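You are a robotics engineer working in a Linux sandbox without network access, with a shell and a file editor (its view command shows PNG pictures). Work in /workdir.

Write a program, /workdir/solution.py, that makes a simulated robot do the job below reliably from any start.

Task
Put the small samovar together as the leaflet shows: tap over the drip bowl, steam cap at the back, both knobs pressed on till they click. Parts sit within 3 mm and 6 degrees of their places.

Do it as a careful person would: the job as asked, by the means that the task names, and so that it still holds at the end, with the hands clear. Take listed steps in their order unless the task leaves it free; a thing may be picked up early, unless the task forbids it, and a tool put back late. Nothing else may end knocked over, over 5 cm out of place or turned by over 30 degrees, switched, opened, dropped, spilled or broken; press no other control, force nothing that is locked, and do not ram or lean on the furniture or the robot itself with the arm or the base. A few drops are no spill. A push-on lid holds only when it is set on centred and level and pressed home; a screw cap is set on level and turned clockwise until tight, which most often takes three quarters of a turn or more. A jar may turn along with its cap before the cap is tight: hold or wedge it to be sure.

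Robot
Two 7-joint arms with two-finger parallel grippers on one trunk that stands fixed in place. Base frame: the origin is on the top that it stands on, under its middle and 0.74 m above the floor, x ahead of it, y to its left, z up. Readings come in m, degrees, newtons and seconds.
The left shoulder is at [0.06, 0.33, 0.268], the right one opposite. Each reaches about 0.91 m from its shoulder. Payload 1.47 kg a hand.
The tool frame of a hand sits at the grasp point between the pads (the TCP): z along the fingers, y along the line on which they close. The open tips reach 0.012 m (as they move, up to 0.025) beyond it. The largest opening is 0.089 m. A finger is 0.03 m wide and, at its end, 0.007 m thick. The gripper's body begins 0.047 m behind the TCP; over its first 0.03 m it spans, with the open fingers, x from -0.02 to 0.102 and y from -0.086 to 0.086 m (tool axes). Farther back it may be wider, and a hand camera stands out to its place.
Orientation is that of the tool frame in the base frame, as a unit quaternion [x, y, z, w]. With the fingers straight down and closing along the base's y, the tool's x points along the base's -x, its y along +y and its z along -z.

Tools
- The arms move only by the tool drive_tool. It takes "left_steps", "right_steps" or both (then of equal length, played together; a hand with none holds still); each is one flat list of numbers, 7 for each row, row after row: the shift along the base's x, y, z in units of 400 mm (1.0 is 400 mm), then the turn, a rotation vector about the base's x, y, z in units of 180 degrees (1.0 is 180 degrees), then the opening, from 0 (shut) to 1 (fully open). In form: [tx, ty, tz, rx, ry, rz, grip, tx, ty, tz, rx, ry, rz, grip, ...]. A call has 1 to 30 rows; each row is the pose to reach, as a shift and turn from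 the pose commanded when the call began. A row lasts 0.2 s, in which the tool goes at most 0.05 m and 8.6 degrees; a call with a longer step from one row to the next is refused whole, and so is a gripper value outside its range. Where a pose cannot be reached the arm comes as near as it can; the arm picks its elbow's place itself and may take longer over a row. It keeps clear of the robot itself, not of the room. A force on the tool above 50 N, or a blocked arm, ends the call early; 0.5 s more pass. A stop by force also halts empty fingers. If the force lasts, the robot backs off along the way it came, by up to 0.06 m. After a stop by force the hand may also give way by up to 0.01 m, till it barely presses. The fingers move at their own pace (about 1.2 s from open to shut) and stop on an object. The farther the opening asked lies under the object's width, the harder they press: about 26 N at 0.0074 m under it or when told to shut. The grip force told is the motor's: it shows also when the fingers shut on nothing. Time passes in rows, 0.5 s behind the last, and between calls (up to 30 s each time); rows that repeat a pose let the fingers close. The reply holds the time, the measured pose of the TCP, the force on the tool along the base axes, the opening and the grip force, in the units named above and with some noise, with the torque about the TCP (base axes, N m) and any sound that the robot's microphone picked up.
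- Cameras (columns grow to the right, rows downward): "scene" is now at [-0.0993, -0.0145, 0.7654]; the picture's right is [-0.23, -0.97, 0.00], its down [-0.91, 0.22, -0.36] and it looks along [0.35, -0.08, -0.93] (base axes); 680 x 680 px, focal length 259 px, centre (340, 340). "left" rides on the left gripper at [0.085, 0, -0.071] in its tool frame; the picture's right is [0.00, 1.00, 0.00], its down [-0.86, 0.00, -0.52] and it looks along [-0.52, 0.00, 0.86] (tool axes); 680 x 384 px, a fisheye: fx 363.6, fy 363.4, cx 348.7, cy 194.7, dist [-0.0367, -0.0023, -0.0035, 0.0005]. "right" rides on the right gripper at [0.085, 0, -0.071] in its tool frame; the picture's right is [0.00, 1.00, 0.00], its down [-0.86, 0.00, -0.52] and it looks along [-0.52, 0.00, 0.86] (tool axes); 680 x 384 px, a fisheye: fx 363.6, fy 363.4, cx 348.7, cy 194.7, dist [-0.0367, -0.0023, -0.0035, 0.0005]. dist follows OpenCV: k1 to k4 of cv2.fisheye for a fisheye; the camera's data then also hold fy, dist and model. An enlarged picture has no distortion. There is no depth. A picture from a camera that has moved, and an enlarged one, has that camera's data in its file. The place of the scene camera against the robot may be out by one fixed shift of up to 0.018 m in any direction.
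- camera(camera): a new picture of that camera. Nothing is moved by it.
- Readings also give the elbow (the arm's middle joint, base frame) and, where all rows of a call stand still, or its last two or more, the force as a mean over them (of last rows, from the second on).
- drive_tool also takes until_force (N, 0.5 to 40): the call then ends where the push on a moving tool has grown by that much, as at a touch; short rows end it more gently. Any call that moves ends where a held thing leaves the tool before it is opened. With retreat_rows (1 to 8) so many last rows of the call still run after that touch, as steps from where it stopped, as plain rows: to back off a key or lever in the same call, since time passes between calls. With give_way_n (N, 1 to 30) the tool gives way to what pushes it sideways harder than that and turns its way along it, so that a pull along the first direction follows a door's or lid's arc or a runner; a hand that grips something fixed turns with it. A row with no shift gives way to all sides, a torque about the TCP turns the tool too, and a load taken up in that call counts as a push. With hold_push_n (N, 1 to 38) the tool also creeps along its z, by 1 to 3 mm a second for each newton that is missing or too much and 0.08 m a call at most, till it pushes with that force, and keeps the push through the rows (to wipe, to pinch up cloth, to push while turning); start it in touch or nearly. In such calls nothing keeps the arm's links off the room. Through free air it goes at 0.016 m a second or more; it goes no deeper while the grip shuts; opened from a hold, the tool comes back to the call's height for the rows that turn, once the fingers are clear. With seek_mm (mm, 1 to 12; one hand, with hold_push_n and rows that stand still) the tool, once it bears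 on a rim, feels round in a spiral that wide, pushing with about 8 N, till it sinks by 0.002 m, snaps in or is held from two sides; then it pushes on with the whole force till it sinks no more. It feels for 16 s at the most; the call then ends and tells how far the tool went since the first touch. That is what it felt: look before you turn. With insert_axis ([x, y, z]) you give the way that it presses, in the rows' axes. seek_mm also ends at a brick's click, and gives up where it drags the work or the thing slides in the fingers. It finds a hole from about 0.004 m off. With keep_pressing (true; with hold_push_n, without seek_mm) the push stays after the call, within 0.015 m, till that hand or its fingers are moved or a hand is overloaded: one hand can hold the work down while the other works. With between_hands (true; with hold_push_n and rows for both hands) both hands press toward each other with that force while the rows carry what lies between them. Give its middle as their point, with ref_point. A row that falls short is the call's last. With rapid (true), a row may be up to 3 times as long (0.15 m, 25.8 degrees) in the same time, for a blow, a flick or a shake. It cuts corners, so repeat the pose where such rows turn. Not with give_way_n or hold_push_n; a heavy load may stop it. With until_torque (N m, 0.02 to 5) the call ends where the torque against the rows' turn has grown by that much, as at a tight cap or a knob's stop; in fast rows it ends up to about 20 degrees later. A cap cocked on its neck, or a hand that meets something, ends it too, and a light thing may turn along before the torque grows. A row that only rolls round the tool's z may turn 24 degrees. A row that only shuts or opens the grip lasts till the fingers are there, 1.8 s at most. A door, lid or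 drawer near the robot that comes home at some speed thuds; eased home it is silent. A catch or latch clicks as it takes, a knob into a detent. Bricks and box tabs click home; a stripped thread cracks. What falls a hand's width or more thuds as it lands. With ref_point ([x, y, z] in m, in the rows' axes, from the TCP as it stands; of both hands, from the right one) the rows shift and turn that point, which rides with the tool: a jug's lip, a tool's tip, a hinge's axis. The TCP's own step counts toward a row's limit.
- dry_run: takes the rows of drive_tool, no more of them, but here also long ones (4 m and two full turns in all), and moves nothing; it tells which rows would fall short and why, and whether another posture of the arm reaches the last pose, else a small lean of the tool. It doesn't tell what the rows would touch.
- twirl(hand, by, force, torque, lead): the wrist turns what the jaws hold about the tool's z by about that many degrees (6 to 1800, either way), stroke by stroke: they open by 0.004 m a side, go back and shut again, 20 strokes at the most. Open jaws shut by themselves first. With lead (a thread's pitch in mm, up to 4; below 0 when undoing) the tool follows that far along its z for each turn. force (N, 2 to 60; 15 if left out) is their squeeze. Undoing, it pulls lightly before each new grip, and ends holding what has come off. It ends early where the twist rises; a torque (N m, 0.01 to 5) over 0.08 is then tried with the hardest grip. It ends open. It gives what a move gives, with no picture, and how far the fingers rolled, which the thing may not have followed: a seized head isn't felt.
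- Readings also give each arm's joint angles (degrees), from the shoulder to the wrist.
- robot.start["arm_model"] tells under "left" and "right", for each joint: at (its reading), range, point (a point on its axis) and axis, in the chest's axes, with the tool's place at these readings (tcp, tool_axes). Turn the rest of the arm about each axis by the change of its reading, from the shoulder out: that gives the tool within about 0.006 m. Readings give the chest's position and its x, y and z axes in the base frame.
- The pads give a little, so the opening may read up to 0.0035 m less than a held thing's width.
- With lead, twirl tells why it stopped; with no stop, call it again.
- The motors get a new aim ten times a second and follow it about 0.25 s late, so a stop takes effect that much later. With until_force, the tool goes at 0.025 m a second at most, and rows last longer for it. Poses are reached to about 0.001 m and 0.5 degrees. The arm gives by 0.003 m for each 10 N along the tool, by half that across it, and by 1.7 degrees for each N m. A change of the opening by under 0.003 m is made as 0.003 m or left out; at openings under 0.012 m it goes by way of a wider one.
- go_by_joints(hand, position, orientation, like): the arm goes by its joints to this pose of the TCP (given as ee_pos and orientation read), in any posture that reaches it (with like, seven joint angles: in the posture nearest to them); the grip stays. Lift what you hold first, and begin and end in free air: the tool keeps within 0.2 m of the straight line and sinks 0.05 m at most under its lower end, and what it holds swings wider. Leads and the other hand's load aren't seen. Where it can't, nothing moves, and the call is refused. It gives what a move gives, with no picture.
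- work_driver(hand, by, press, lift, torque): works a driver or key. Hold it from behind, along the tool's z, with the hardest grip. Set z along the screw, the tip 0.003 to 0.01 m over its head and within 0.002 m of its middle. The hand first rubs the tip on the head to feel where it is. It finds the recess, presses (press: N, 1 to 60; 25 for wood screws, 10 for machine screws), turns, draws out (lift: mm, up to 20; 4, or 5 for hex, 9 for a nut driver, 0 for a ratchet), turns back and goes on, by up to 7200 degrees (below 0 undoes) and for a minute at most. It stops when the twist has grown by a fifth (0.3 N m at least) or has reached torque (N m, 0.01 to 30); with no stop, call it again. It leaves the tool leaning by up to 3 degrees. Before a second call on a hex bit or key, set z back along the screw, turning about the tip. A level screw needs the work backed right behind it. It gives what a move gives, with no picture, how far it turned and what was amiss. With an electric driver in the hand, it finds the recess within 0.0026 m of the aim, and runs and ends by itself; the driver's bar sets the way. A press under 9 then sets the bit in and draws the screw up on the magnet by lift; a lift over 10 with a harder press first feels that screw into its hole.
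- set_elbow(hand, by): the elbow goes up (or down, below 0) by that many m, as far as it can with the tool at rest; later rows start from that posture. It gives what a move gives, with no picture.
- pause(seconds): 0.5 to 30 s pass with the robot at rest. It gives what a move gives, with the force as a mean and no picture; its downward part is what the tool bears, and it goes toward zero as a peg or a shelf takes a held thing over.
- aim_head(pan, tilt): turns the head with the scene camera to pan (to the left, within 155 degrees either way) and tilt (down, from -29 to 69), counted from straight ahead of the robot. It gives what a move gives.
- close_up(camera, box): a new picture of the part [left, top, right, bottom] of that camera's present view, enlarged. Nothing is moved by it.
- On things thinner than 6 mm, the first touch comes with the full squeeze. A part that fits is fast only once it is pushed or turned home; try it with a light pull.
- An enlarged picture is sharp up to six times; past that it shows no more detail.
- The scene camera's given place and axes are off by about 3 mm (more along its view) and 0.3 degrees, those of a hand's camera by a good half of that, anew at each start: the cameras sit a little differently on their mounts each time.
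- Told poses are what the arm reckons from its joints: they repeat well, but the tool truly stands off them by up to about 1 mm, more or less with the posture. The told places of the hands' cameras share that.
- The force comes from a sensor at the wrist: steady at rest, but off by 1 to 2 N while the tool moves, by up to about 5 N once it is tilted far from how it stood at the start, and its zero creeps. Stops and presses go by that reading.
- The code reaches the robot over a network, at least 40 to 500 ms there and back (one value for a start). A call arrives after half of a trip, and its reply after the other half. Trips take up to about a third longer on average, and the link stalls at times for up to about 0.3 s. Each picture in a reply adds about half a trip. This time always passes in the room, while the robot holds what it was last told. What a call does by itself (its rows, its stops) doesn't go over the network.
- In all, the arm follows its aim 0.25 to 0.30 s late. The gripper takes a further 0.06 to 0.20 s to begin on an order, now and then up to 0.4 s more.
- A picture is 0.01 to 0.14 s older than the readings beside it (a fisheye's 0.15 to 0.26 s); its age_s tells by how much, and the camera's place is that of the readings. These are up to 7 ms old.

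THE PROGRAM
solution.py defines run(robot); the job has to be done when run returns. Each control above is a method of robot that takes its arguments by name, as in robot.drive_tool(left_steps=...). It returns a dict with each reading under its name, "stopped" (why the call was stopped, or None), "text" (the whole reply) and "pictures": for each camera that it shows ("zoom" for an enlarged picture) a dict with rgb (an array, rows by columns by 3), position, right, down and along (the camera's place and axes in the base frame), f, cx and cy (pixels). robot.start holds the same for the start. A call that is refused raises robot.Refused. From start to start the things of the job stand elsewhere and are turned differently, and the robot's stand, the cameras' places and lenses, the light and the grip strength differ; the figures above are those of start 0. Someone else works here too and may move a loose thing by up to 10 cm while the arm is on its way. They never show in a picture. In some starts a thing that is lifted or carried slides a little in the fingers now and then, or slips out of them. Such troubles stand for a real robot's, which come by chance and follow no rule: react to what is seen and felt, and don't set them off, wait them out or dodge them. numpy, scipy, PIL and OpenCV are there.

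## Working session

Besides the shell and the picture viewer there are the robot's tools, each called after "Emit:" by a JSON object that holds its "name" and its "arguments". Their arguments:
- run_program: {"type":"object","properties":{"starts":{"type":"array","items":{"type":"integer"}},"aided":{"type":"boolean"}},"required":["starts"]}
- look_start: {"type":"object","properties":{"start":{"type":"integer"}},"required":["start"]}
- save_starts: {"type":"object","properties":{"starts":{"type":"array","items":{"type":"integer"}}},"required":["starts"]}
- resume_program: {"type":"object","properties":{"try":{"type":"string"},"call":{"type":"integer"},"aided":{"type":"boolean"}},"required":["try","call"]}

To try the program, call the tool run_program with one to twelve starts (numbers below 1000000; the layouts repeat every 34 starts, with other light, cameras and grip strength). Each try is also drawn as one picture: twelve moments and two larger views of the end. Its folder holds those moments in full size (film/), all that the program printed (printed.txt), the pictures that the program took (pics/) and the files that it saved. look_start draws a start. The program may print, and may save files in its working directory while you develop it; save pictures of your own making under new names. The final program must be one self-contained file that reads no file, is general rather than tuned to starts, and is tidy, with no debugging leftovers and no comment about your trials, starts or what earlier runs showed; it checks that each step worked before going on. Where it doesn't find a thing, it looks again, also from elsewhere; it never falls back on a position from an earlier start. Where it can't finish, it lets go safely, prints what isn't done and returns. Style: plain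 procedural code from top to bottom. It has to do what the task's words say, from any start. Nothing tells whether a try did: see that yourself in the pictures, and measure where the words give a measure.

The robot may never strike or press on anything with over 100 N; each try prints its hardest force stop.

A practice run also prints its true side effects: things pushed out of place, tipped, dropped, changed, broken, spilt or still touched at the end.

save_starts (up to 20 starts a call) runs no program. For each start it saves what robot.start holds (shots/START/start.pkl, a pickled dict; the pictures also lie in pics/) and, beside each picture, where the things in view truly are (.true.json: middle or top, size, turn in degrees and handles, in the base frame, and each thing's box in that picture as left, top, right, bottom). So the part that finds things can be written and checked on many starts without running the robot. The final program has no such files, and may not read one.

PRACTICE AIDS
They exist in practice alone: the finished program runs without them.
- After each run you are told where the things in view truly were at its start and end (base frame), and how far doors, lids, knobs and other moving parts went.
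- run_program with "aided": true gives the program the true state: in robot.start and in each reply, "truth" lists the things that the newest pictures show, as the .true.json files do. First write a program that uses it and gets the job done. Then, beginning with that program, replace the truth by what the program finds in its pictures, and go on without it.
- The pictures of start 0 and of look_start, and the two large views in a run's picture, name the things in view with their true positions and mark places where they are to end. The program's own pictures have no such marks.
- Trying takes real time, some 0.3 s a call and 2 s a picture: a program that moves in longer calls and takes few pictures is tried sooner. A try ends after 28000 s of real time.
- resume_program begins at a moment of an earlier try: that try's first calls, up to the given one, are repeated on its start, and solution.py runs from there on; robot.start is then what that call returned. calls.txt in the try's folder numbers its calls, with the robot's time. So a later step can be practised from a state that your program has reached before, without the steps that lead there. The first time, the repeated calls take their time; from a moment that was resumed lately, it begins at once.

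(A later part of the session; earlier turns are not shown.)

```bash
cd /workdir && cat src/b_shapes.py src/d_fit.py
```

```text
# ---------------------------------------------------------------- shapes (given in mm)

BRASS, COPPER, BLACK, OTHER, BOARD, PAPER = range(6)


def lathe(stuff, profile, at=(0, 0, 0), axis=UP):
    """A turned piece; its (radius, height) outline runs out along the bottom and then up.

    stuff is given once, or for each stretch of the outline.
    """
    return dict(stuff=np.broadcast_to(stuff, len(profile) - 1), profile=np.array(profile) * MM,
                frame=pose(np.array(at) * MM, swing(UP, axis)))


def rod(stuff, a, b, radius):
    d = np.subtract(b, a)
    return lathe(stuff, [(0, 0), (radius, 0), (radius, norm(d)), (0, norm(d))], a, d)


def block(stuff, corners):
    """A convex piece."""
    return dict(stuff=stuff, corners=np.array(corners, float) * MM)


def box(stuff, xs, ys, zs):
    return block(stuff, grid(xs, ys, zs))


def disc_points(radius, y, heights):
    return [(radius * np.cos(a), y + radius * np.sin(a), z) for z in heights
            for a in np.linspace(0, 2 * np.pi, 36, endpoint=False)]


def plate(half, round_off, top, length, ys):
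    """Corners of a finger's plate, which ends top short of the tip."""
    return [(s * x, y, -z) for s in (-1, 1) for y in ys
            for x, z in ((half, length), (half, top + round_off), (half - round_off, top))]


def lathe_edges(piece, step):
    """Rows of point, tangent and the two face normals along a turned piece's rims."""
    profile, frame = piece['profile'], piece['frame']
    side = unit(np.diff(profile, axis=0))[:, ::-1] * [1, -1]
    closed = np.allclose(profile[0], profile[-1])
    rows = []
    for i in range(0 if closed else 1, len(profile) - 1):
        r, z = profile[i]
        a = np.linspace(0, 2 * np.pi, max(16, int(2 * np.pi * r / step)), endpoint=False)
        out = np.stack([np.cos(a), np.sin(a), 0 * a], 1)
        normals = [out * n[0] + UP * n[1] for n in (side[i - 1], side[i])]
        rows.append(np.stack([out * r + UP * z, np.cross(UP, out)] + normals, 1))
    rows = np.concatenate(rows) @ frame[:3, :3].T
    rows[:, 0] += frame[:3, 3]
    return rows


def block_edges(hull, step):
    rows = []
    for i, near in enumerate(hull.neighbors):
        for j in near[near > i]:
            normals = hull.equations[[i, j], :3]
            if angle(*normals) > 1:
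                a, b = hull.points[np.intersect1d(hull.simplices[i], hull.simplices[j])]
                count = max(1, round(norm(b - a) / step))
                rows += [[a + (b - a) * (k + 0.5) / count, unit(b - a), *normals]
                         for k in range(count)]
    return np.array(rows)


def piece_skin(piece, step):
    """Points that cover a piece's surface about one step apart."""
    points = []
    if 'profile' in piece:
        for p, q in zip(piece['profile'], piece['profile'][1:]):
            for r, z in np.linspace(p, q, int(norm(q - p) / step) + 2):
                a = np.linspace(0, 2 * np.pi, int(2 * np.pi * r / step) + 2)[1:]
                points.append(np.stack([r * np.cos(a), r * np.sin(a), z + 0 * a], 1))
        return carry(piece['frame'], np.concatenate(points))
    for a, b, c in piece['corners'][ConvexHull(piece['corners']).simplices]:
        w = grid(*[np.linspace(0, 1, int(norm(d) / step * 1.5) + 2) for d in (b - a, c - a)])
        points.append(a + w[w.sum(1) < 1.001] @ [b - a, c - a])
    return np.concatenate(points)


def make_shape(pieces, step=1.0, skin_step=2.5):
    """Everything that fitting and planning need of a thing made of pieces."""
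    cones, blocks, edges = [], [], []
    for piece in pieces:
        if 'profile' in piece:
            frame, profile = piece['frame'], piece['profile']
            for (r0, z0), (r1, z1), stuff in zip(profile, profile[1:], piece['stuff']):
                rise = z1 - z0 if abs(z1 - z0) > 2e-5 else 2e-5
                cones.append([*spot(frame, [0, 0, z0]), *frame[:3, 2], r0, r1 - r0, rise, stuff])
            edges.append(lathe_edges(piece, step * MM))
        else:
            hull = ConvexHull(piece['corners'])
            blocks.append((np.unique(hull.equations.round(7), axis=0), piece['stuff']))
            edges.append(block_edges(hull, step * MM))
    skin = np.concatenate([piece_skin(piece, skin_step * MM) for piece in pieces])
    skin = skin[np.unique(np.round(skin / (0.6 * skin_step * MM)), axis=0, return_index=True)[1]]
    middle = np.array([0, 0, (skin[:, 2].min() + skin[:, 2].max()) / 2])
    radius = norm(skin - middle).max()
    cells = np.unique(np.floor((skin - middle) / (radius / 3.5)), axis=0, return_inverse=True)[1].ravel()
    groups = [skin[cells == k] for k in range(cells.max() + 1)]
    balls = np.array([[*g.mean(0), norm(g - g.mean(0)).max()] for g in groups])
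    return dict(pieces=pieces, cones=np.array(cones).reshape(-1, 10), blocks=blocks,
                edges=np.concatenate(edges), step=step * MM, skin=skin, middle=middle,
                hull=skin[ConvexHull(skin).vertices], radius=radius, balls=balls)


def cast(shape, start, way):
    """How far rays go till they meet a shape (inf if never), and what stuff they meet."""
    start, way = np.broadcast_arrays(start, way)
    far, stuff = np.full(len(start), np.inf), np.full(len(start), OTHER)
    cones = shape['cones']
    if len(cones):
        base, axis, (r0, flare, rise) = cones[:, :3], cones[:, 3:6], cones[:, 6:9].T
        z, dz = start @ axis.T - np.sum(base * axis, 1), way @ axis.T
        pp = np.sum(start ** 2, 1)[:, None] - 2 * start @ base.T + np.sum(base ** 2, 1)
        pw = np.sum(start * way, 1)[:, None] - way @ base.T
        r, dr = r0 + flare / rise * z, flare / rise * dz
        a, b, c = 1 - dz * dz - dr * dr + 1e-12, pw - z * dz - r * dr, pp - z * z - r * r
        root = b * b - a * c
        for sign in (-1, 1):
            t = (sign * np.sqrt(np.abs(root)) - b) / a
            share = (z + t * dz) / rise
            t = np.where((root > 0) & (t > 0) & (share >= 0) & (share <= 1), t, np.inf)
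            stuff = np.where(t.min(1) < far, cones[t.argmin(1), 9].astype(int), stuff)
            far = np.minimum(far, t.min(1))
    for planes, kind in shape['blocks']:
        slope = way @ planes[:, :3].T + 1e-12
        t = -(start @ planes[:, :3].T + planes[:, 3]) / slope
        enter = np.maximum(np.where(slope < 0, t, -np.inf).max(1), 0)
        hit = (enter < np.where(slope > 0, t, np.inf).min(1)) & (enter < far)
        far, stuff = np.where(hit, enter, far), np.where(hit, kind, stuff)
    return far, stuff


def outline(shape, eye):
    """Points and tangents of the edges of a shape that show from the eye, in its own frame."""
    point, tangent, n1, n2 = shape['edges'].transpose(1, 0, 2)
    face1, face2 = (np.sum(n * (eye - point), 1) > 0 for n in (n1, n2))
    keep = (face1 != face2) | (face1 & (np.sum(n1 * n2, 1) < 0.75))
    rows = [np.stack([point, tangent, unit(n1 + n2)], 1)[keep]]
    for *frame, r0, flare, rise, _ in shape['cones']:
        base, axis = np.array(frame[:3]), np.array(frame[3:])
        height = (eye - base) @ axis
        out = eye - base - height * axis
        cos = (r0 + flare / rise * height) / (norm(out) + 1e-9)
        if abs(cos) < 1 and rise > 0.3 * shape['step']:
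            count = max(1, round(np.hypot(flare, rise) / shape['step']))
            share = (np.arange(count)[:, None] + 0.5) / count
            for sign in (-1, 1):
                way = unit(out) * cos + sign * np.cross(axis, unit(out)) * np.sqrt(1 - cos * cos)
                line = way * flare + axis * rise
                rows.append(np.stack(np.broadcast_arrays(
                    base + way * r0 + share * line, unit(line), unit(way * rise - axis * flare)), 1))
    point, tangent, normal = np.concatenate(rows).transpose(1, 0, 2)
    free = np.isinf(cast(shape, point + 0.15 * MM * normal, unit(eye - point))[0])
    return point[free], tangent[free]
# ---------------------------------------------------------------- pictures and edge fitting

def make_view(picture, mend=np.eye(4), hides=(), balls=np.zeros((0, 4))):
    """A picture with its camera's pose, moved by mend, and the things and balls in its way."""
    axes = Rotation.from_matrix(np.array([picture[k] for k in ('right', 'down', 'along')]).T)
    view = dict(picture, camera=mend @ pose(picture['position'], axes.as_matrix()))
    view['image'] = cv2.GaussianBlur(picture['rgb'].astype(np.float32), (0, 0), 0.9)
    view.update(hides=list(hides), balls=balls)
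    return view


def project(view, points):
    p = (np.asarray(points, float) - view['camera'][:3, 3]) @ view['camera'][:3, :3]
    if view.get('model') == 'fisheye':
        r = np.hypot(p[..., 0], p[..., 1]) + 1e-12
        t = np.minimum(np.arctan2(r, p[..., 2]), 1.5)
        scale = t * np.polyval([*view['dist'][::-1], 1], t * t) / r
    else:
        scale = 1 / np.maximum(p[..., 2], 1e-3)
    focal = np.array([view['f'], view.get('fy', view['f'])])
    return p[..., :2] * scale[..., None] * focal + [view['cx'] - 0.5, view['cy'] - 0.5]


def rays(view, pixels):
    focal = np.array([view['f'], view.get('fy', view['f'])])
    p = (np.asarray(pixels, float) - [view['cx'] - 0.5, view['cy'] - 0.5]) / focal
    r = t = norm(p)[..., None] + 1e-12
    if view.get('model') == 'fisheye':
        for _ in range(6):
            t = r / np.polyval([*view['dist'][::-1], 1], t * t)
    else:
        t = np.arctan(r)
    return np.concatenate([p / r * np.sin(t), np.cos(t)], -1) @ view['camera'][:3, :3].T


def inside(view, pixels, margin=2):
    size = np.array(view['rgb'].shape[1::-1])
    return np.all((pixels >= margin) & (pixels <= size - 1 - margin), -1)


def sample(image, pixels):
    pixels = np.asarray(pixels, np.float32)
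    return cv2.remap(image, pixels[..., 0], pixels[..., 1], cv2.INTER_LINEAR,
                     borderMode=cv2.BORDER_REPLICATE)


def hidden(points, eye, things):
    """Which points lie behind one of the things, given as (shape, pose), seen from the eye."""
    out = np.zeros(len(points), bool)
    for shape, p in things:
        local, local_eye = carry(inv(p), points), spot(inv(p), eye)
        way = unit(local - local_eye)
        near = np.flatnonzero(norm(np.cross(shape['middle'] - local_eye, way)) < shape['radius'])
        if len(near):
            out[near] |= cast(shape, local_eye, way[near])[0] < norm(local[near] - local_eye) - MM
    return out


def unseen(view, points, things=()):
    """Which points the robot or one of the things hides in a view."""
    eye, balls = view['camera'][:3, 3], view['balls']
    along = unit(points - eye) @ (balls[:, :3] - eye).T
    behind = (norm(balls[:, :3] - eye) ** 2 - along ** 2 < balls[:, 3] ** 2) & (along > 0)
    behind &= along < norm(points - eye)[:, None]
    return behind.any(1) | hidden(points, eye, view['hides'] + list(things))


def edge_matches(view, things, pivot, reach, hides):
    """For the edges of things: how they move with a change of pose, and the picture's edges near."""
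    eye, rows = view['camera'][:3, 3], []
    for k, (shape, p) in enumerate(things):
        point, tangent = outline(shape, spot(inv(p), eye))
        point, tangent = carry(p, point), tangent @ p[:3, :3].T
        blocked = unseen(view, point, list(hides) + things[:k] + things[k + 1:])
        rows.append(np.stack([point, tangent], 1)[~blocked])
    point, tangent = np.concatenate(rows).transpose(1, 0, 2)
    pixel = project(view, point)
    keep = inside(view, pixel) & (norm(np.cross(tangent, unit(point - eye))) > 0.25)
    if keep.sum() < 8:
        return None
    point, tangent, pixel = point[keep], tangent[keep], pixel[keep]
    slope = np.stack([project(view, point + d * 1e-5) - pixel for d in np.eye(3)], 2) / 1e-5
    along = unit(np.einsum('nij,nj->ni', slope, tangent))
    across = along[:, ::-1] * [1, -1]
    gain = np.einsum('ni,nij->nj', across, slope)
    per_metre = np.median(norm(gain))
    half = int(max(6, reach * per_metre + 2))
    line = pixel[:, None] + np.arange(-half, half + 1)[:, None] * across[:, None]
    strip = sum(sample(view['image'], line + d * along[:, None]) for d in (-2, 0, 2)) / 3
    change = norm(strip[:, 2:] - strip[:, :-2])
    left, mid, right = change[:, :-2], change[:, 1:-1], change[:, 2:]
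    peak = mid / (strip[:, 2:-2].mean(2) + 16) * ((mid > left) & (mid >= right))
    peak *= inside(view, line[:, 2:-2], 1)
    where = np.arange(2 - half, half - 1) + np.clip(
        0.5 * (right - left) / (np.abs(2 * mid - left - right) + 1e-9), -0.5, 0.5)
    best = np.argsort(-peak, 1)[:, :5]
    peak, where = np.take_along_axis(peak, best, 1), np.take_along_axis(where, best, 1)
    weight = peak ** 3 / (peak ** 3 + 0.07 ** 3) * (0.7 + 0.3 * np.minimum(peak / 0.4, 1))
    way = gain / per_metre
    return (np.hstack([way, np.cross(point - pivot, way)]), where / per_metre, weight,
            np.full(len(way), max(0.8 / per_metre, 0.12 * MM)))


def fit(things, views, reach, spread, hides=(), pivot=None, rounds=3, starts=12):
    """Moves things, given as (shape, pose), as one body till their edges lie on the pictures'.

    reach is how far an edge may be off. spread (6) is how far the body may be off along and
    about the base's axes, or rows of such ways. Returns the move and the share of the edges
    that were found.
    """
    shape, first = things[0]
    pivot = spot(first, shape['middle']) if pivot is None else pivot
    ways = np.diag(spread) if np.ndim(spread) == 1 else np.asarray(spread)
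    ways = ways * [1, 1, 1, np.pi / 180, np.pi / 180, np.pi / 180]
    total, move, found = np.zeros(len(ways)), np.eye(4), 0.0
    for _ in range(rounds):
        now = [(s, move @ p) for s, p in things]
        matches = [edge_matches(v, now, spot(move, pivot), reach, hides) for v in views]
        if not any(matches):
            return move, 0.0
        slope, offset, weight, blur = map(np.concatenate, zip(*filter(None, matches)))
        slope = slope @ ways.T
        pairs = (slope[:, :, None] * slope[:, None]).reshape(len(slope), -1)
        steps = RNG.normal(size=(starts, len(ways))) * np.linspace(0, 1, starts)[:, None] ** 0.5
        steps *= np.minimum(1.5, 0.4 * reach / np.sqrt(np.mean(slope ** 2, 0) + 1e-14))
        for width in reach * np.geomspace(0.35, 0.08, 10):
            sigma = np.maximum(width, blur)
            miss = offset - (steps @ slope.T)[..., None]
            w = weight * np.exp(-0.5 * (miss / sigma[:, None]) ** 2)
            trust = 0.15 / (w.sum(2) + 0.25) / sigma ** 2
            lhs = ((trust * w.sum(2)) @ pairs).reshape(starts, len(ways), -1) + np.eye(len(ways))
            rhs = (trust * np.sum(w * miss, 2)) @ slope - total - steps
            steps = steps + 1.4 * np.linalg.solve(lhs, rhs[..., None])[..., 0]
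        miss = (offset - (steps @ slope.T)[..., None]) / np.maximum(2 * blur, width)[:, None]
        hits = np.minimum((weight * np.exp(-0.5 * miss ** 2)).max(2) / 0.7, 1)
        best = np.argmax(0.3 * hits.sum(1) - 0.5 * norm(total + steps) ** 2)
        total, found = total + steps[best], hits[best].mean()
        twist = total @ ways
        move = pose(pivot + twist[:3], rot(twist[3:])) @ pose(-pivot)
        reach = max(0.5 * reach, 0.8 * MM)
    return move, found
```

```bash
cd /workdir && cat src/e_find.py dev/x_dbg.py dev/off.py dev/sum.py build.py
```

```text
# ---------------------------------------------------------------- finding things by their colour

COARSE = 4


def ramp(values, middle, width):
    return np.clip((values - middle) / width + 0.5, 0, 1)


def tones(view):
    """Redness, blueness and brightness of each pixel, as logarithms."""
    red, green, blue = np.log(view['image'] + 10).transpose(2, 0, 1)
    return np.dstack([red - green, blue - green, green])


def wood_tone(views):
    """The table's colour as one camera sees it."""
    points = grid(np.arange(0.12, 0.45, 0.01), np.arange(-0.35, 0.35, 0.01), [0])
    seen = []
    for view in views:
        pixels = project(view, points)
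        seen.append(sample(tones(view), pixels[None])[0, inside(view, pixels) & ~unseen(view, points)])
    return np.median(np.vstack(seen), 0)


def paint(view, wood):
    """Gives a view maps of how much its pixels look like each stuff and which the robot hides."""
    tone = tones(view) - wood.astype(np.float32)
    woody = norm(tone[..., :2]) < 0.07
    red, blue, light = tone.transpose(2, 0, 1)
    light = light - (np.median(light[woody]) if woody.mean() > 0.02 else 0)
    copper = ramp(red + 0.3 * blue, 0.16, 0.1)
    brass = np.maximum(ramp(-blue - 1.3 * red, 0.13, 0.1), ramp(light, 0.3, 0.1) * ramp(-red, 0.12, 0.08))
    black = ramp(2 * np.maximum(blue, 0) - light, 0.85, 0.4) * (1 - copper) * (1 - brass)
    paper = ramp(blue, 0.14, 0.08) * ramp(light, -0.2, 0.2)
    other = np.max([brass, copper, black, paper], 0)
    board = ramp(0.6 * blue - red + 0.15 * light, 0.02, 0.25)
    maps = [np.maximum(m, 0.35 * other) for m in (brass, copper, black)] + [other, board, paper]
    view['stuff'] = [m.astype(np.float32) for m in maps]
    rows, columns = (np.arange(0, n + COARSE, COARSE) for n in red.shape)
    view['rays'] = rays(view, np.dstack(np.meshgrid(columns, rows)))
    view['robot'] = unseen(view, view['camera'][:3, 3] + 3 * view['rays'].reshape(-1, 3))
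    return view


def free_map(view, things):
    """A coarse map of the pixels that show neither the robot nor one of the things."""
    eye = view['camera'][:3, 3]
    taken = view['robot'] | hidden(eye + 3 * view['rays'].reshape(-1, 3), eye, things)
    free = ~taken.reshape(view['rays'].shape[:2])
    return cv2.erode(free.astype(np.float32), cv2.getStructuringElement(cv2.MORPH_CROSS, (3, 3)))


def look_up(view, free, points, stuffs):
    """For an image of points: how well a view shows them, and that times their likeness to stuffs."""
    pixels = project(view, points)
    weight = sample(free, pixels / COARSE) * inside(view, pixels)
    return [weight] + [weight * sample(view['stuff'][stuff], pixels) for stuff in stuffs]


def stuffs_of(shape):
    return sorted({int(s) for piece in shape['pieces'] for s in np.atleast_1d(piece['stuff'])})


def plan_points(middle, half, cell, height):
    steps = np.arange(-half, half + 1) * cell
    return (grid(steps, steps, [height]) + [*middle[:2], 0]).reshape(len(steps), len(steps), 3)


def likely_places(shape, views, frees, middle, reach, count):
    """Places within reach of middle where a patch of a shape's size and colour lies on the table."""
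    cell, stuffs = max(shape['radius'] / 7, 3 * MM), stuffs_of(shape)
    points = plan_points(middle, int((reach + 2 * shape['radius']) / cell), cell,
                         middle[2] + shape['middle'][2] + 3 * MM)
    weight = own = 0
    for view, free in zip(views, frees):
        maps = look_up(view, free, points, stuffs)
        weight, own = weight + maps[0], own + np.max(maps[1:], 0)
    near, wide = (cv2.GaussianBlur(own, (0, 0), size) / (cv2.GaussianBlur(weight, (0, 0), size) + 0.3)
                  for size in np.array([0.4, 1.1]) * shape['radius'] / cell)
    score = (near - wide) * (1.2 - wide)
    peaks = (score >= cv2.dilate(score, np.ones((7, 7)))) & (score > 0.01)
    peaks &= norm(points[..., :2] - middle[:2]) < reach
    peaks &= (points[..., 0] > -0.1) & (points[..., 0] < 0.8)
    return points[peaks][np.argsort(-score[peaks])[:count]]


def match(shape, poses, views, frees, shifts=7, lifts=(0,)):
    """Compares a shape's silhouettes at poses with the views, each at its best small shift.

    Returns the shifted poses and how well they agree, from 0 to 1.
    """
    cell, half, stuffs = shape['radius'] / 12, 22, stuffs_of(shape)
    middle, side = spot(poses, shape['middle']).mean(0), 2 * half + 1
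    shared = joint = area = 0
    for view, free in zip(views, frees):
        eye = view['camera'][:3, 3]
        maps = np.array([look_up(view, free, plan_points(middle, half + shifts, cell, middle[2] + lift),
                                 stuffs + [OTHER]) for lift in lifts])
        if angle(eye - middle, UP) > 62 or maps[0, 0].mean() < 0.05:
            continue
        windows = np.lib.stride_tricks.sliding_window_view(maps, (side, side), (2, 3))
        windows = windows.transpose(1, 0, 2, 3, 4, 5).reshape(len(stuffs) + 2, -1, side * side)
        way = unit(plan_points(middle, half, cell, middle[2]).reshape(-1, 3) - eye)
        labels = np.full((len(poses), side * side), -1)
        for label, p in zip(labels, poses):
            near = norm(np.cross(spot(p, shape['middle']) - eye, way)) < shape['radius']
            far, stuff = cast(shape, spot(inv(p), eye), way[near] @ p[:3, :3])
            label[near] = np.where(np.isinf(far), -1, stuff)
        body = (labels >= 0).astype(np.float32)
        halo = np.array([cv2.dilate(b.reshape(side, side), np.ones((7, 7))).ravel() for b in body]) - body
        shared = shared + sum((labels == s).astype(np.float32) @ w.T for s, w in zip(stuffs, windows[1:]))
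        joint = joint + body @ windows[0].T + halo @ windows[-1].T
        area = np.maximum(area, body.sum(1, keepdims=True))
    if np.ndim(shared) == 0:
        return poses, np.zeros(len(poses))
    score = shared / (joint + (0.5 if len(views) > 3 else 0.15) * area + 1)
    steps = np.arange(-shifts, shifts + 1) * cell
    return shifted(poses, grid(lifts, steps, steps)[score.argmax(1)][:, [1, 2, 0]]), score.max(1)


def solids(things):
    return [(SHAPES[thing['kind']], thing['pose']) for thing in things]


def tall(things):
    return [thing for thing in things if 'board' not in thing['kind']]


def find_flat(kinds, views, others):
    """One of kinds, boards or the leaflet's stand, found by the step in colour round its base."""
    shape, cell, hides = SHAPES[kinds[0]], 5 * MM, solids(tall(others))
    points = plan_points([0.3, 0], 190, cell, 5 * MM)
    weight = own = 0
    for view in views:
        maps = look_up(view, free_map(view, hides), points, stuffs_of(shape) + [OTHER])
        plain = 1 - maps[2] if 'board' in kinds[0] else 1
        weight, own = weight + maps[0] * plain, own + maps[1] * plain
    size, local = shape['hull'].max(0)[:2], plan_points([0, 0], 55, cell, 0)
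    apart = (points[..., 0] > 0.1) & (points[..., 0] < 0.8)
    for other in others:
        apart &= norm(points - other['pose'][:3, 3]) > (0.2 if 'board' in other['kind'] else 0)
    tries = []
    for yaw in range(-135, -44, 3) if kinds == ['leaflet'] else range(0, 180, 3):
        flat, score = (local @ about(UP, yaw))[..., :2], 0
        for axis, sign in grid((0, 1), (-1, 1)):
            out = sign * flat[..., axis] - size[axis]
            within, means, seen = np.abs(flat[..., 1 - axis]) < size[1 - axis], [], 1
            for band in (np.abs(out + 2 * cell) < 2 * cell, np.abs(out - 2 * cell) < 2 * cell):
                kernel = (band & within) / np.float32(np.sum(band & within))
                total = cv2.filter2D(weight, -1, kernel)
                means.append(cv2.filter2D(own, -1, kernel) / (total + 1e-3))
                seen = np.minimum(seen, total / 0.5)
            score = score + np.clip(means[0] - means[1], -0.1, 0.35) * seen
        best = np.unravel_index(np.argmax(score * apart), apart.shape)
        tries.append((score[best], pose(points[best] * [1, 1, 0], about(UP, yaw))))
    guess, fits = max(tries, key=lambda t: t[0])[1], []
    for kind in kinds:
        for p in guess @ pose(turn=about(UP, [0] if kind == 'leaflet' else [0, 180])):
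            move, found = fit([(SHAPES[kind], p)], views, 15 * MM, [10 * MM, 10 * MM, 0, 0, 0, 3],
                              hides, rounds=4)
            fits.append(dict(kind=kind, pose=move @ p, sure=found))
    return max(fits, key=lambda f: f['sure'])


def resting(shape, place, turns):
    """Poses of a shape turned in these ways and lying at the height of place, its middle over it."""
    low = ((shape['hull'] - shape['middle']) @ turns[:, 2].T).min(0)
    return pose(place - low[:, None] * UP, turns) @ pose(-shape['middle'])


def ways_to_lie(kind, count, most_tilt):
    axes = np.vstack([UP, -UP, sphere_points(count)])
    turns = swing(UP, axes[angle(axes, UP) <= most_tilt])
    spins = about(UP, {'foot': range(0, 360, 10), 'tank': range(0, 360, 20),
                       'plug': range(0, 180, 45)}.get(kind, [0]))
    return (turns[:, None] @ spins).reshape(-1, 3, 3)


def free_ways(kind, p, shift, tilt, spin):
    """Rows of the ways in which a part at p may be off; a round one has no turn about its axis."""
    ways = np.zeros((6, 6))
    ways[:3, :3] = np.eye(3) * shift
    ways[3:, 3:] = p[:3, :3].T * [[tilt], [tilt], [spin if kind in KEYED else 0]]
    return ways


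def best_spin(kind, p, views, hides):
    """Turns a keyed part about its axis to where its edges and colours fit best."""
    tries = []
    for spin in range(0, KEYED[kind], 15):
        q = p @ pose(turn=about(UP, spin))
        move, found = fit([(SHAPES[kind], q)], views, 4 * MM, free_ways(kind, q, 0.3 * MM, 0.3, 7),
                          hides, rounds=2, starts=5)
        if kind == 'cover':
            vent = spot(move @ q, [0, STUD * MM, 0.017])[None, None]
            found += 0.2 * np.mean([sample(v['stuff'][COPPER], project(v, vent)) for v in views])
        tries.append((found, move @ q))
    return max(tries, key=lambda t: t[0])[1]


def identify(kind, views, others, middle, reach, fine=False):
    """Looks for a part that lies within reach of middle. Returns its pose and how sure that is."""
    shape, hides = SHAPES[kind], solids(tall(others))
    frees = [free_map(view, hides) for view in views]
    best = np.eye(4), 0
    for most_tilt in {'foot': [1], 'tank': [1, 180]}.get(kind, [180]):
        turns, tries = ways_to_lie(kind, 120 if fine and kind != 'tank' else 50, most_tilt), []
        for place in likely_places(shape, views, frees, middle, reach, 4):
            poses = resting(shape, np.r_[place[:2], middle[2]], turns)
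            tries += zip(*match(shape, poses, views, frees, lifts=(0, 4.5 * MM, 9 * MM)))
        tries.sort(key=lambda t: -t[1])
        for p, likeness in tries[:8 if fine else 4]:
            if likeness > 0.8 * tries[0][1]:
                ways = free_ways(kind, p, shape['radius'] / 15 + MM, 8 if most_tilt > 1 else 2, 12)
                move, found = fit([(shape, p)], views, shape['radius'] / 8 + MM, ways, hides, rounds=4)
                likeness = match(shape, (move @ p)[None], views, frees, 0)[1][0]
                best = max(best, (move @ p, np.sqrt(likeness * found)), key=lambda b: b[1])
        if best[1] > 0.65:
            break
    if kind in ('cover', 'plug') and best[1] > 0:
        return best_spin(kind, best[0], views, hides), best[1]
    return best
import time,pickle
_T0=time.time(); _N=[0]
def _f(x):
    if isinstance(x,np.ndarray) and x.shape==(4,4): return f"[{x[0,3]:.4f} {x[1,3]:.4f} {x[2,3]:.4f} t{angle(x[:3,2],UP):.1f} y{heading(x):.1f}]"
    if isinstance(x,np.ndarray): return '['+' '.join(f'{v:.2f}' if abs(v)<20 else f'{v:.0f}' for v in x.ravel())+']'
    if isinstance(x,(float,np.floating)): return f'{x:.2f}'
    return str(x)
def log(*a):
    with open('log.txt','a') as f: f.write(f"{STATE['reply']['clock']:.0f} "+' '.join(_f(x) for x in a)+'\n')
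def show(views,things,name):
    for view in views:
        scale=480/max(view['rgb'].shape[:2])
        im=(255*(view['rgb'][:,:,::-1]/255.)**.75).astype(np.uint8); im=cv2.resize(im,None,fx=scale,fy=scale,interpolation=cv2.INTER_AREA)
        eye=view['camera'][:3,3]
        for k,(s,p) in enumerate(things):
            P=carry(p,outline(s,spot(inv(p),eye))[0]); P=P[~hidden(P,eye,view['hides']+things[:k]+things[k+1:])]
            for u in (project(view,P)+0.5)*scale-0.5:
                x,y=int(round(u[0])),int(round(u[1]))
                if 0<=x<im.shape[1] and 0<=y<im.shape[0]: im[y,x:x+2]=(0,255,0) if k==0 else (255,80,0)
        _N[0]+=1; cv2.putText(im,f"{_N[0]} {name} {STATE['reply']['clock']:.0f}",(3,14),0,0.5,(255,0,255),1); cv2.imwrite(f"v{_N[0]:03d}_{name.replace(' ','_')}.jpg",im)
from data import *
R=pickle.load(open('/workdir/dev/refs.pkl','rb'))
class Fake:
    class Refused(Exception): pass
def setup(run):
    r=Fake(); n=int(run.split('start')[1]); r.start=pickle.load(open(f'/workdir/shots/{n}/start.pkl','rb')); begin(r); STATE['reply']=dict(r.start)
    if not os.path.exists('/workdir/dev/truths.pkl'): pickle.dump({k:load(k)[2] for k in RUNS},open('/workdir/dev/truths.pkl','wb'))
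    T=pickle.load(open('/workdir/dev/truths.pkl','rb'))[run]
    things=[dict(kind=o['kind'],pose=o['pose'].copy(),placed=False) for o in R[run]]
    for t in T:
        k=t['name'].replace('samovar ','')
        if k in('leaflet','tank board','parts board'): things.append(dict(kind=k,pose=pose([*t['centre'][:2],0],about(UP,t['yaw'])),placed=False))
    STATE['things']=things; room=room_of(things)
    for h,side in(('right',-1),('left',1)):
        j=find_posture(h,[pose([0.12,0.66*side,.36],about(UP,80*side)@DOWN)],room,hand_balls(OPEN))[0]; STATE['reply'][h+'_joint angles']=j; stand_by(h)
    return things
SE={'grate':('foot',(0,0,34.3),26),'bowl':('foot',(0,-96,7.6),4),'tank':('foot',(0,0,49),19),'plug':('tank',(0,-84,33.6),21),'cover':('tank',(0,0,105.8),55),'cap':('cover',(0,43,9.25),12),'knob':('cover',(43,0,9.25),11),'crown':('cover',(0,0,28.3),26),'damper':('tank',(0,0,152),8)}
def desc(t,pl):
    if not pl: return 'NONE'
    a=t['pose']@pl['grasp']; b=pl['end']; g=b@inv(pl['grasp'])
    return f"{pl['hand'][0]}{pl['cost']:.1f} {angle(a[:3,2],-UP):.0f}>{angle(b[:3,2],-UP):.0f}"+('' if pl['aim']['seat'] else f" T{angle(g[:3,2],UP):.0f}")
if __name__=='__main__':
  for run in RUNS[int(sys.argv[1])::2]:
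    things=setup(run); line=run[4:]; k=1; t00=time.time()
    get=lambda kind:[t for t in things if t['kind']==kind and not(kind=='knob' and t['placed'])][0]
    for kind in('grate','bowl','tank','plug','cover','cap','knob','knob','crown','damper'):
        t=get(kind); par,at,depth=SE[kind]; at=np.array(at)*MM
        if kind=='knob': at=at*[k,1,1]; k=-k
        t.update(parent=get(par),seat=at,depth=depth*MM); t['set down']=0; line+=f" |{kind[:3]}({angle(t['pose'][:3,2],UP):.0f})"
        for i in range(4):
            pl=choose_plan(t); line+=' '+desc(t,pl)
            if not pl or pl['aim']['seat']: break
            g=pl['end']@inv(pl['grasp']); ax=g[:3,2]; t['set down']+=1
            turn=np.eye(3) if ax[2]>.3 else swing(UP,unit(ax*[1,1,0])-.05*UP)
            t['pose']=resting(SHAPES[kind],g[:3,3],turn[None])[0]; t['pose'][2,3]+=floor_levels(g[None,:3,3])[0]
        t['pose']=seat_pose(t); t['placed']=True
    print(line,f't{time.time()-t00:.0f}',flush=True)
import sys,glob,re
for d in sorted(glob.glob(f'/workdir/runs/{sys.argv[1]}_start*'),key=lambda s:int(s.split('start')[1])):
    try: L=open(d+'/log.txt').read().split('\n')
    except: print(d,'no log'); continue
    out=[]
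    for l in L:
        w=l.split()
        if len(w)<2 or not w[0].isdigit(): continue
        if w[1]=='plan': out.append(f"{w[2][:3]}{'' if w[5]=='True' else '>T'}:{w[3][0]}{float(w[4]):.0f}")
        elif w[1]=='TROUBLE': out.append(f"[{w[0]} {' '.join(w[2:])[:60]}]")
        elif w[1]=='seat' and (float(w[4])>1.8 or abs(float(w[5]))>2.1 or float(w[6])>2.5 or float(w[3])<.6): out.append(f"(seat {' '.join(w[3:])})")
        elif w[1]=='SOUND': out.append('*'+w[2]+'*')
        elif w[1]=='REFUSED': out.append('R')
        elif w[1]=='STOP': out.append(f"<{w[0]} {' '.join(w[2:])[:70]}>")
        elif w[1]=='search': out.append(f'?{w[2]}{w[3]}={w[4]}')
        elif w[1]=='inspect' and w[2]=='failed': out.append(f'miss({w[3]} {w[5]})')
        elif w[1]=='path' and w[3]=='None': out.append('nopath')
    print(d.split('/')[-1],L[-2].split()[0] if L[-2].split() else '',' '.join(out)[:int(sys.argv[2]) if len(sys.argv)>2 else 900])
import glob,sys,re
def source(): return '\n\n'.join(open(f).read().rstrip('\n')+'\n' for f in sorted(glob.glob('/workdir/src/*.py')))
if __name__=='__main__':
    s=source()
    if len(sys.argv)==1: s=''.join(l for l in s.splitlines(True) if not l.rstrip().endswith('#dbg'))
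    for extra in sys.argv[1:]: s+='\n\n'+open(extra).read()
    compile(s,'solution.py','exec'); open('/workdir/solution.py','w').write(s)
```

```bash
cd /workdir && python dev/sum.py 025 1500; ls runs | tail -30; grep -n "REFUSED" runs/025_start2/log.txt | head -12; grep -n -i "refus" runs/025_start2/calls.txt | head -5
```

```text
025_start0 1323 gra:r2 bow>T:l4 [244 the bowl wasn't gripped right] miss(bowl 0) ?bowl0=0.88 bow:r1 tan:l0 R R plu>T:r1 plu:l3 cov:r0 cap:r1 kno>T:r8 kno>T:r5 kno:l1 *snap* kno>T:r12 kno:l1 *snap* cro:r2 dam:r2
025_start1 972 gra:r1 bow:r0 tan:l1 plu>T:r1 [341 the plug slipped out] plu>T:r4 plu:l2 cov:r1 cap:r1 kno:r3 *snap* kno>T:r6 kno:r0 *snap* cro:r2 dam:r1
025_start2 929 gra:r0 bow:r0 tan:l1 plu>T:r0 plu:l2 R R [549 the left arm finds no way] plu:l2 R R [585 the left arm finds no way] plu:l2 R R [621 the left arm finds no way] plu:l2 R R [658 the left arm finds no way] plu:l2 R R [693 the left arm finds no way] plu:l2 R R [730 the left arm finds no way] plu:l2 R R [767 the left arm finds no way] plu:l3 R R [805 the left arm finds no way] plu:l2 R R [842 the left arm finds no way] plu:l4 R R [879 the left arm finds no way] plu:l2 R R [914 the left arm finds no way]
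025_start3 920 gra:r0 bow:l2 ?plug0=0.84 [244 the plug has been moved] bow:l2 ?plug0=0.84 [305 the plug has been moved] bow:l2 ?plug0=0.84 [368 the plug has been moved] bow:l2 ?plug0=0.83 [427 the plug has been moved] bow:l2 ?plug0=0.82 [491 the plug has been moved] bow:l2 ?plug0=0.83 [546 the plug has been moved] bow:l2 tan:r1 [693 the tank slipped out] miss(tank 0) ?tank0=0.85 [745 there is no way to take the tank] [762 there is no way to take the tank] [780 there is no way to take the tank] [798 there is no way to take the tank] [816 there is no way to take the tank] [834 there is no way to take the tank] [850 there is no way to take the tank] [867 there is no way to take the tank] [885 there is no way to take the tank] [902 there is no way to take the tank] [920 there is no way to take the tank]
025_start4 902 gra:l0 bow:r2 R R R R R R [185 the right arm finds no way] bow:r2 tan:l0 ?cap0=0.79 [309 the cap has been moved] tan:l0 ?cap0=0.79 [363 the cap has been moved] tan:l0 ?cap0=0.80 [420 the cap has been moved] tan:l0 ?cap0=0.80 [476 the cap has been moved] tan:l0 ?cap0=0.79 [528 the cap has been moved] tan:l0 ?cap0=0.78 [582 the cap has been moved] tan:l0 ?cap0=0.79 [635 the cap has been moved] tan:l0 ?cap0=0.79 [688 the cap has been moved] tan:l0 ?cap0=0.79 [741 the cap has been moved] tan:l0 ?cap0=0.80 [796 the cap has been moved] tan:l0 ?cap0=0.80 [848 the cap has been moved] tan:l0 ?cap0=0.79 [902 the cap has been moved]
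025_start5 1236 gra:l2 bow:l2 R tan:l0 plu:r3 cov:r1 cap:r1 kno>T:r9 kno:r0 *snap* kno>T:r6 [758 the fingers met something beside the knob] kno>T:r6 [804 the fingers met something beside the knob] kno>T:r7 [839 the fingers met something beside the knob] kno>T:r6 [884 the fingers met something beside the knob] kno>T:r7 [927 the fingers met something beside the knob] kno>T:r6 [965 the fingers met something beside the knob] kno>T:r6 [1012 the fingers met something beside the knob] kno>T:r6 [1059 the fingers met something beside the knob] kno>T:r6 [1103 the fingers met something beside the knob] kno>T:r6 [1152 the fingers met something beside the knob] kno>T:r6 [1196 the fingers met something beside the knob] kno>T:r6 [1236 the fingers met something beside the knob]
025_start6 1380 gra:r0 bow:r2 tan:r1 plu:r2 cov:r1 cap:r1 kno>T:l7 nopath [692 the left arm finds no way] kno>T:r7 nopath [720 the right arm finds no way] kno>T:r7 nopath [763 the right arm finds no way] kno>T:r6 [865 the fingers met something beside the knob] kno>T:l7 nopath [914 the left arm finds no way] kno>T:l7 nopath [959 the left arm finds no way] kno>T:l7 nopath [1006 the left arm finds no way] kno>T:l7 nopath [1056 the left arm finds no way] kno>T:r7 [1141 the fingers met something beside the knob] kno>T:r7 [1230 the fingers met something beside the knob] kno>T:l7 nopath [1290 the left arm finds no way] kno>T:r7 [1378 the fingers met something beside the knob]
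025_start8 710 gra:l1 bow>T:l6 bow:l1 tan:l0 plu:r3 R R [420 the right arm finds no way] plu:r3 R R [443 the right arm finds no way] plu:r3 R R [465 the right arm finds no way] plu:r3 R R [487 the right arm finds no way] plu:r3 R R [510 the right arm finds no way] plu:r3 R R R R R R [537 the right arm finds no way] plu:r3 R R [561 the right arm finds no way] plu:r5 R R [592 the right arm finds no way] plu:r3 R R R R R R [629 the right arm finds no way] plu:r4 R R R R R R [664 the right arm finds no way] plu:r4 R R [696 the right arm finds no way] [710 there is no way to take the plug]
025_start9 1062 gra:r2 bow:l3 tan:l0 plu:r4 cov:r0 cap:r1 kno:r16 *snap* kno>T:r10 R R kno:l1 *snap* cro:r1 dam:r1
025_start10 918 gra>T:l4 R gra:r0 bow:l1 tan:l0 plu>T:r3 R plu:r2 R R R R R R [464 the right arm finds no way] plu:r3 R *thud* [494 the plug slipped out] miss(plug 0) ?plug0=0.81 plu>T:r11 [580 the fingers met something beside the plug] plu>T:r13 plu:r2 R R [703 the right arm finds no way] plu:r3 R R R R R R [735 the right arm finds no way] plu:r3 R R R R R R [770 the right arm finds no way] plu:r3 R R R R R R [804 the right arm finds no way] plu:r3 R R R R R R [837 the right arm finds no way] plu:r3 R R R R R R [868 the right arm finds no way] plu:r4 R R R R [900 the right arm finds no way] [906 the plug can't be made out in the fingers]
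025_start11 1586 gra:l2 R bow:l1 tan:l0 plu:r2 R R [406 the right arm finds no way] plu:r2 R R [442 the right arm finds no way] plu:r2 R R [482 the right arm finds no way] plu:r2 R R R R R R [522 the right arm finds no way] plu:r2 R R [562 the right arm finds no way] plu:r2 R R R R [607 the right arm finds no way] plu:r3 R cov:r0 cap>T:r8 cap:l1 kno>T:l9 miss(knob 0) ?knob0=0.86 kno>T:l5 kno:l0 *snap* (seat 0.81 2.13 0.70 0.37 0) kno>T:l3 kno>T:r5 kno:r1 *snap* cro:r1 dam:r0
025_start12 903 gra:r1 bow:r0 tan:r1 plu:r2 cov:r0 cap:r1 kno>T:r7 kno:r0 *snap* kno>T:r8 kno:r0 *snap* cro:r1 dam:r0
022_start11
022_start12
022_start2
022_start3
022_start4
022_start5
022_start6
022_start8
022_start9
023_start0
023_start10
023_start11
023_start4
024_start1
024_start7
025_start0
025_start1
025_start10
025_start11
025_start12
025_start2
025_start3
025_start4
025_start5
025_start6
025_start8
025_start9
026_start2
027_start5
028_start0
78:547   REFUSED left [17.00 6.00 4.00 107 -2.00 67 111] [49 18.00 6.00 102 -2.00 61 148] [22 -24 -8.00 146 14.00 56 94]
79:549   REFUSED left [33 12.00 5.00 104 -2.00 64 129] [49 18.00 6.00 102 -2.00 61 148] [22 -24 -8.00 146 14.00 56 94]
84:583   REFUSED left [5.00 7.00 20 107 -10.00 68 117] [32 19.00 25 102 -9.00 61 152] [21 -24 -8.00 146 14.00 56 94]
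85:585   REFUSED left [21 13.00 20 104 -10.00 65 135] [32 19.00 25 102 -9.00 61 152] [21 -24 -8.00 146 14.00 56 94]
90:618   REFUSED left [42 8.00 -25 107 9.00 68 104] [84 21 -34 102 13.00 62 137] [20 -24 -7.00 146 14.00 56 94]
91:621   REFUSED left [62 14.00 -28 104 10.00 64 121] [84 21 -34 102 13.00 62 137] [20 -24 -7.00 146 14.00 56 94]
96:656   REFUSED left [58 13.00 -42 106 14.00 70 101] [99 27 -53 101 23 64 130] [20 -24 -6.00 146 15.00 56 93]
97:658   REFUSED left [80 20 -49 104 19.00 67 115] [99 27 -53 101 23 64 130] [20 -24 -6.00 146 15.00 56 93]
102:690   REFUSED left [19.00 1.00 -6.00 108 -4.00 70 102] [57 18.00 -3.00 102 1.00 61 145] [19.00 -24 -6.00 146 15.00 56 93]
103:693   REFUSED left [40 9.00 -6.00 105 -2.00 65 124] [57 18.00 -3.00 102 1.00 61 145] [19.00 -24 -6.00 146 15.00 56 93]
108:728   REFUSED left [-6.00 10.00 31 107 -14.00 68 119] [16.00 23 43 101 -18.00 63 158] [18.00 -24 -5.00 146 16.00 56 93]
109:730   REFUSED left [7.00 16.00 35 104 -15.00 65 138] [16.00 23 43 101 -18.00 63 158] [18.00 -24 -5.00 146 16.00 56 93]
```

```bash
cd /workdir && cat dev/ref.py dev/hv.py dev/walk5.py dev/data.py dev/lib.py | head -150
```

```text
from gaps import *
import re,glob
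room=cKDTree(np.array([[5.,5,5]])); seen=set()
for f in sorted(glob.glob(f'/workdir/runs/{sys.argv[1]}_start*/log.txt')):
    L=open(f).read().split('\n'); n=0
    for l,nx in zip(L,L[1:]):
        if 'REFUSED' in l and 'REFUSED' not in nx:
            h=l.split()[2]; a,q,o=[np.array(x.split(),float) for x in re.findall(r'\[([^\]]*)\]',l)]
            n+=1
            if n>4: break
            STATE[other_hand(h)]['balls']=robot_part(other_hand(h),o,.04); T=forward(h,np.array([a,q]))[2]; To=forward(other_hand(h),o[None])[2][0]
            print(f.split('/')[-2][9:],l.split()[0],h[0],a.astype(int),q.astype(int),T[0,:3,3].round(2),T[1,:3,3].round(2),'o',To[:3,3].round(2),round(body_gap(h,q[None],room,hand_balls(.03))[0][0]*1000),[(round(g*1000),x,y) for g,x,y in cats(h,q,o,.03)[:2]])
from gaps import *
V,_=pickle.load(open(sorted(_g.glob('/workdir/runs/*/hand.pkl'))[-1],'rb')) if 0 else pickle.load(open(sorted(__import__('glob').glob('/workdir/runs/*/hand.pkl'))[-1],'rb')); ims=[]
for pic,T,q,w in V:
    view=make_view(pic,np.eye(4),[],np.zeros((0,4))); eye=view['camera'][:3,3]
    # resample on the plane through the tool axis facing the camera
    ax=0 if abs(T[0,0])>.7 else 1; u=np.arange(-130,131)/1000; v=np.arange(-330,35)/1000; S=2
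    U,W=np.meshgrid(np.linspace(u[0],u[-1],len(u)*S),np.linspace(v[0],v[-1],len(v)*S))
    P=T[:3,3]+U[...,None]*T[:3,ax]+W[...,None]*T[:3,2]; px=project(view,P).astype(np.float32)
    im=cv2.remap((255*(pic['rgb'][:,:,::-1]/255.)**.6).astype(np.uint8),px[...,0],px[...,1],cv2.INTER_LINEAR); im=np.ascontiguousarray(im)
    B=np.vstack([hand_balls(w),place_balls(inv(T),arm_balls('left',q[None])[0][0,-5:])])
    for b in B[B[:,3]>.0095]: cv2.circle(im,(int((b[ax]+.13)*1000*S),int((b[2]+.33)*1000*S)),int(b[3]*1000*S),(0,255,0),1)
    for z in range(-300,1,50): cv2.putText(im,str(z),(0,(z+330)*S),0,.4,(255,0,255))
    ims.append(label(im,'xy'[ax]))
tile(ims[:3],3)
from walk import *
room=cKDTree(np.array([[5.,5,5]]))
def g(d,q):
    o=other_hand(d['hand']); STATE[o]['balls']=robot_part(o,d['other'],d['owidth'])
    return body_gap(d['hand'],q[None],room,hand_balls(d['width']))[0][0]*1000
extra=[dict(hand=h,q=np.array(q,float),other=np.array(o,float),width=OPEN,owidth=OPEN) for h,q,o in [('left',[61,18.8,11,97,-3.8,65,-45],[-65,-28,-10.8,121,-4.9,86,5.4]),('left',[54,-44,-38,171,146,-51,-118],[-60,-28,-14.7,121,-6.8,87,7.6]),('right',[-24,-66.5,47,172,46,72,-47],[-68,-28,-9,121,-4.1,86,4.7]),('left',[12,-83,58,169,58,89,-45],[-60,-28,-14.6,121,-6.8,87,7.6])]]
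gn=np.array([g(d,d['q']) for d in N]); ga=np.array([g(d,d['got']) for d in A[::2]])
print([round(g(d,d['q'])) for d in extra]); print(np.percentile(gn,[50,80,90,95,98,100]),(gn>8).sum(),np.percentile(ga,[0,1,5,10,20]))
for k in np.argsort(-gn)[:10]: print(round(gn[k]),N[k]['hand'],N[k]['frm'].round(),N[k]['q'].round(),[(round(a*1000),b,c) for a,b,c in cats(N[k]['hand'],N[k]['q'],N[k]['other'],N[k]['width'])[:2]])
from lib import *
from t1 import tp
import glob
RUNS=sorted([os.path.basename(os.path.dirname(f)) for f in glob.glob('../runs/01[01]_*/views.pkl')],key=lambda r:int(r.split('start')[1]))
def thaw(d):
    v=dict(d); v['image']=cv2.GaussianBlur(d['rgb'].astype(np.float32),(0,0),0.9); v['hides']=fingers(d['tool'],d['width']); return v
def load(run):
    D,T=pickle.load(open(f'../runs/{run}/views.pkl','rb'))
    return [thaw(d) for d in D if d['tag']=='survey'],[thaw(d) for d in D if d['tag'] not in('survey','finger')],T
def refs(run):
    S,C,T=load(run); out=[]
    for t in T:
        kind=KIND.get(t['name'])
        if not kind: continue
        vs=[v for v in C if v['tag']==kind and norm(v['target']-t['centre'])<0.01]; s=SHAPES[kind]
        mid=np.array([0,-{'tank':.025,'foot':.0295}.get(kind,0),t['size'][2]/2])
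        if t['tilt']==0: cands=[tp(t,kind)]
        else: cands=[pose(t['centre'],about(UP,a)@about([0,1,0],t['tilt'])@about(UP,b))@pose(-mid) for a in range(0,360,20) for b in {'plug':[0,90],'tank':range(0,360,20),'cover':[t['yaw']-a]}.get(kind,[0])]
        if not vs: out.append(dict(kind=kind,pose=cands[0],t=t,q=0)); continue
        res=[]
        for p in cands:
            m,q=fit([(s,p)],vs,0.003,[0.001]*3+([.3,.3,1] if t['tilt']==0 else [6,6,6]),rounds=3 if len(cands)<100 else 1,starts=4); res.append((q,m@p))
        q,p=max(res,key=lambda r:r[0]); m,q=fit([(s,p)],vs,0.002,[.001]*3+[2]*3); out.append(dict(kind=kind,pose=m@p,t=t,q=q))
    return out
if __name__=='__main__':
    R={}
    for run in RUNS:
        R[run]=refs(run); print(run,' '.join(f"{o['kind']}:{o['q']:.2f}"+(f"({o['t']['tilt']}/{angle(o['pose'][:3,2],UP):.0f})" if o['t']['tilt'] else '') for o in R[run]),flush=True)
    pickle.dump(R,open('refs.pkl','wb'))
import glob as _g,pickle,json,time,sys,os
for _f in sorted(_g.glob('/workdir/src/*.py')): exec(compile(open(_f).read(),_f,'exec'))
np.set_printoptions(precision=4,suppress=True,linewidth=200)
KIND={'samovar foot':'foot','samovar tank':'tank','drip bowl':'bowl','fire grate':'grate','tap plug':'plug','samovar cover':'cover','steam cap':'cap','samovar crown':'crown','flue damper':'damper','cover knob':'knob'}
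def draw(view,things,im=None,colour=(0,255,0),gamma=0.7,scale=1):
    if im is None:
        im=(255*(view['rgb'][:,:,::-1]/255.)**gamma).astype(np.uint8); im=cv2.resize(im,None,fx=scale,fy=scale,interpolation=cv2.INTER_AREA if scale<1 else cv2.INTER_CUBIC)
    eye=view['camera'][:3,3]
    for k,(s,p) in enumerate(things):
        P=carry(p,outline(s,spot(inv(p),eye))[0]); P=P[~hidden(P,eye,view['hides']+things[:k]+things[k+1:])]
        for u in (project(view,P)+0.5)*scale-0.5:
            x,y=int(round(u[0])),int(round(u[1]))
            if 0<=x<im.shape[1] and 0<=y<im.shape[0]: im[y,x:x+2]=colour
    return im
def tile(ims,n,out='/tmp/a.png',size=None):
    if size: ims=[cv2.resize(i,None,fx=size/max(i.shape[:2]),fy=size/max(i.shape[:2]),interpolation=cv2.INTER_AREA) for i in ims]
    h=max(i.shape[0] for i in ims); w=max(i.shape[1] for i in ims)
    ims=[np.pad(i,((0,h-i.shape[0]),(0,w-i.shape[1]),(0,0))) for i in ims]
    while len(ims)%n: ims.append(ims[0]*0)
    cv2.imwrite(out,np.vstack([np.hstack(ims[i:i+n]) for i in range(0,len(ims),n)]))
def label(im,t): cv2.putText(im,t,(3,14),0,0.45,(255,0,255),1); return im
def log(*a): pass
def show(*a): pass
```

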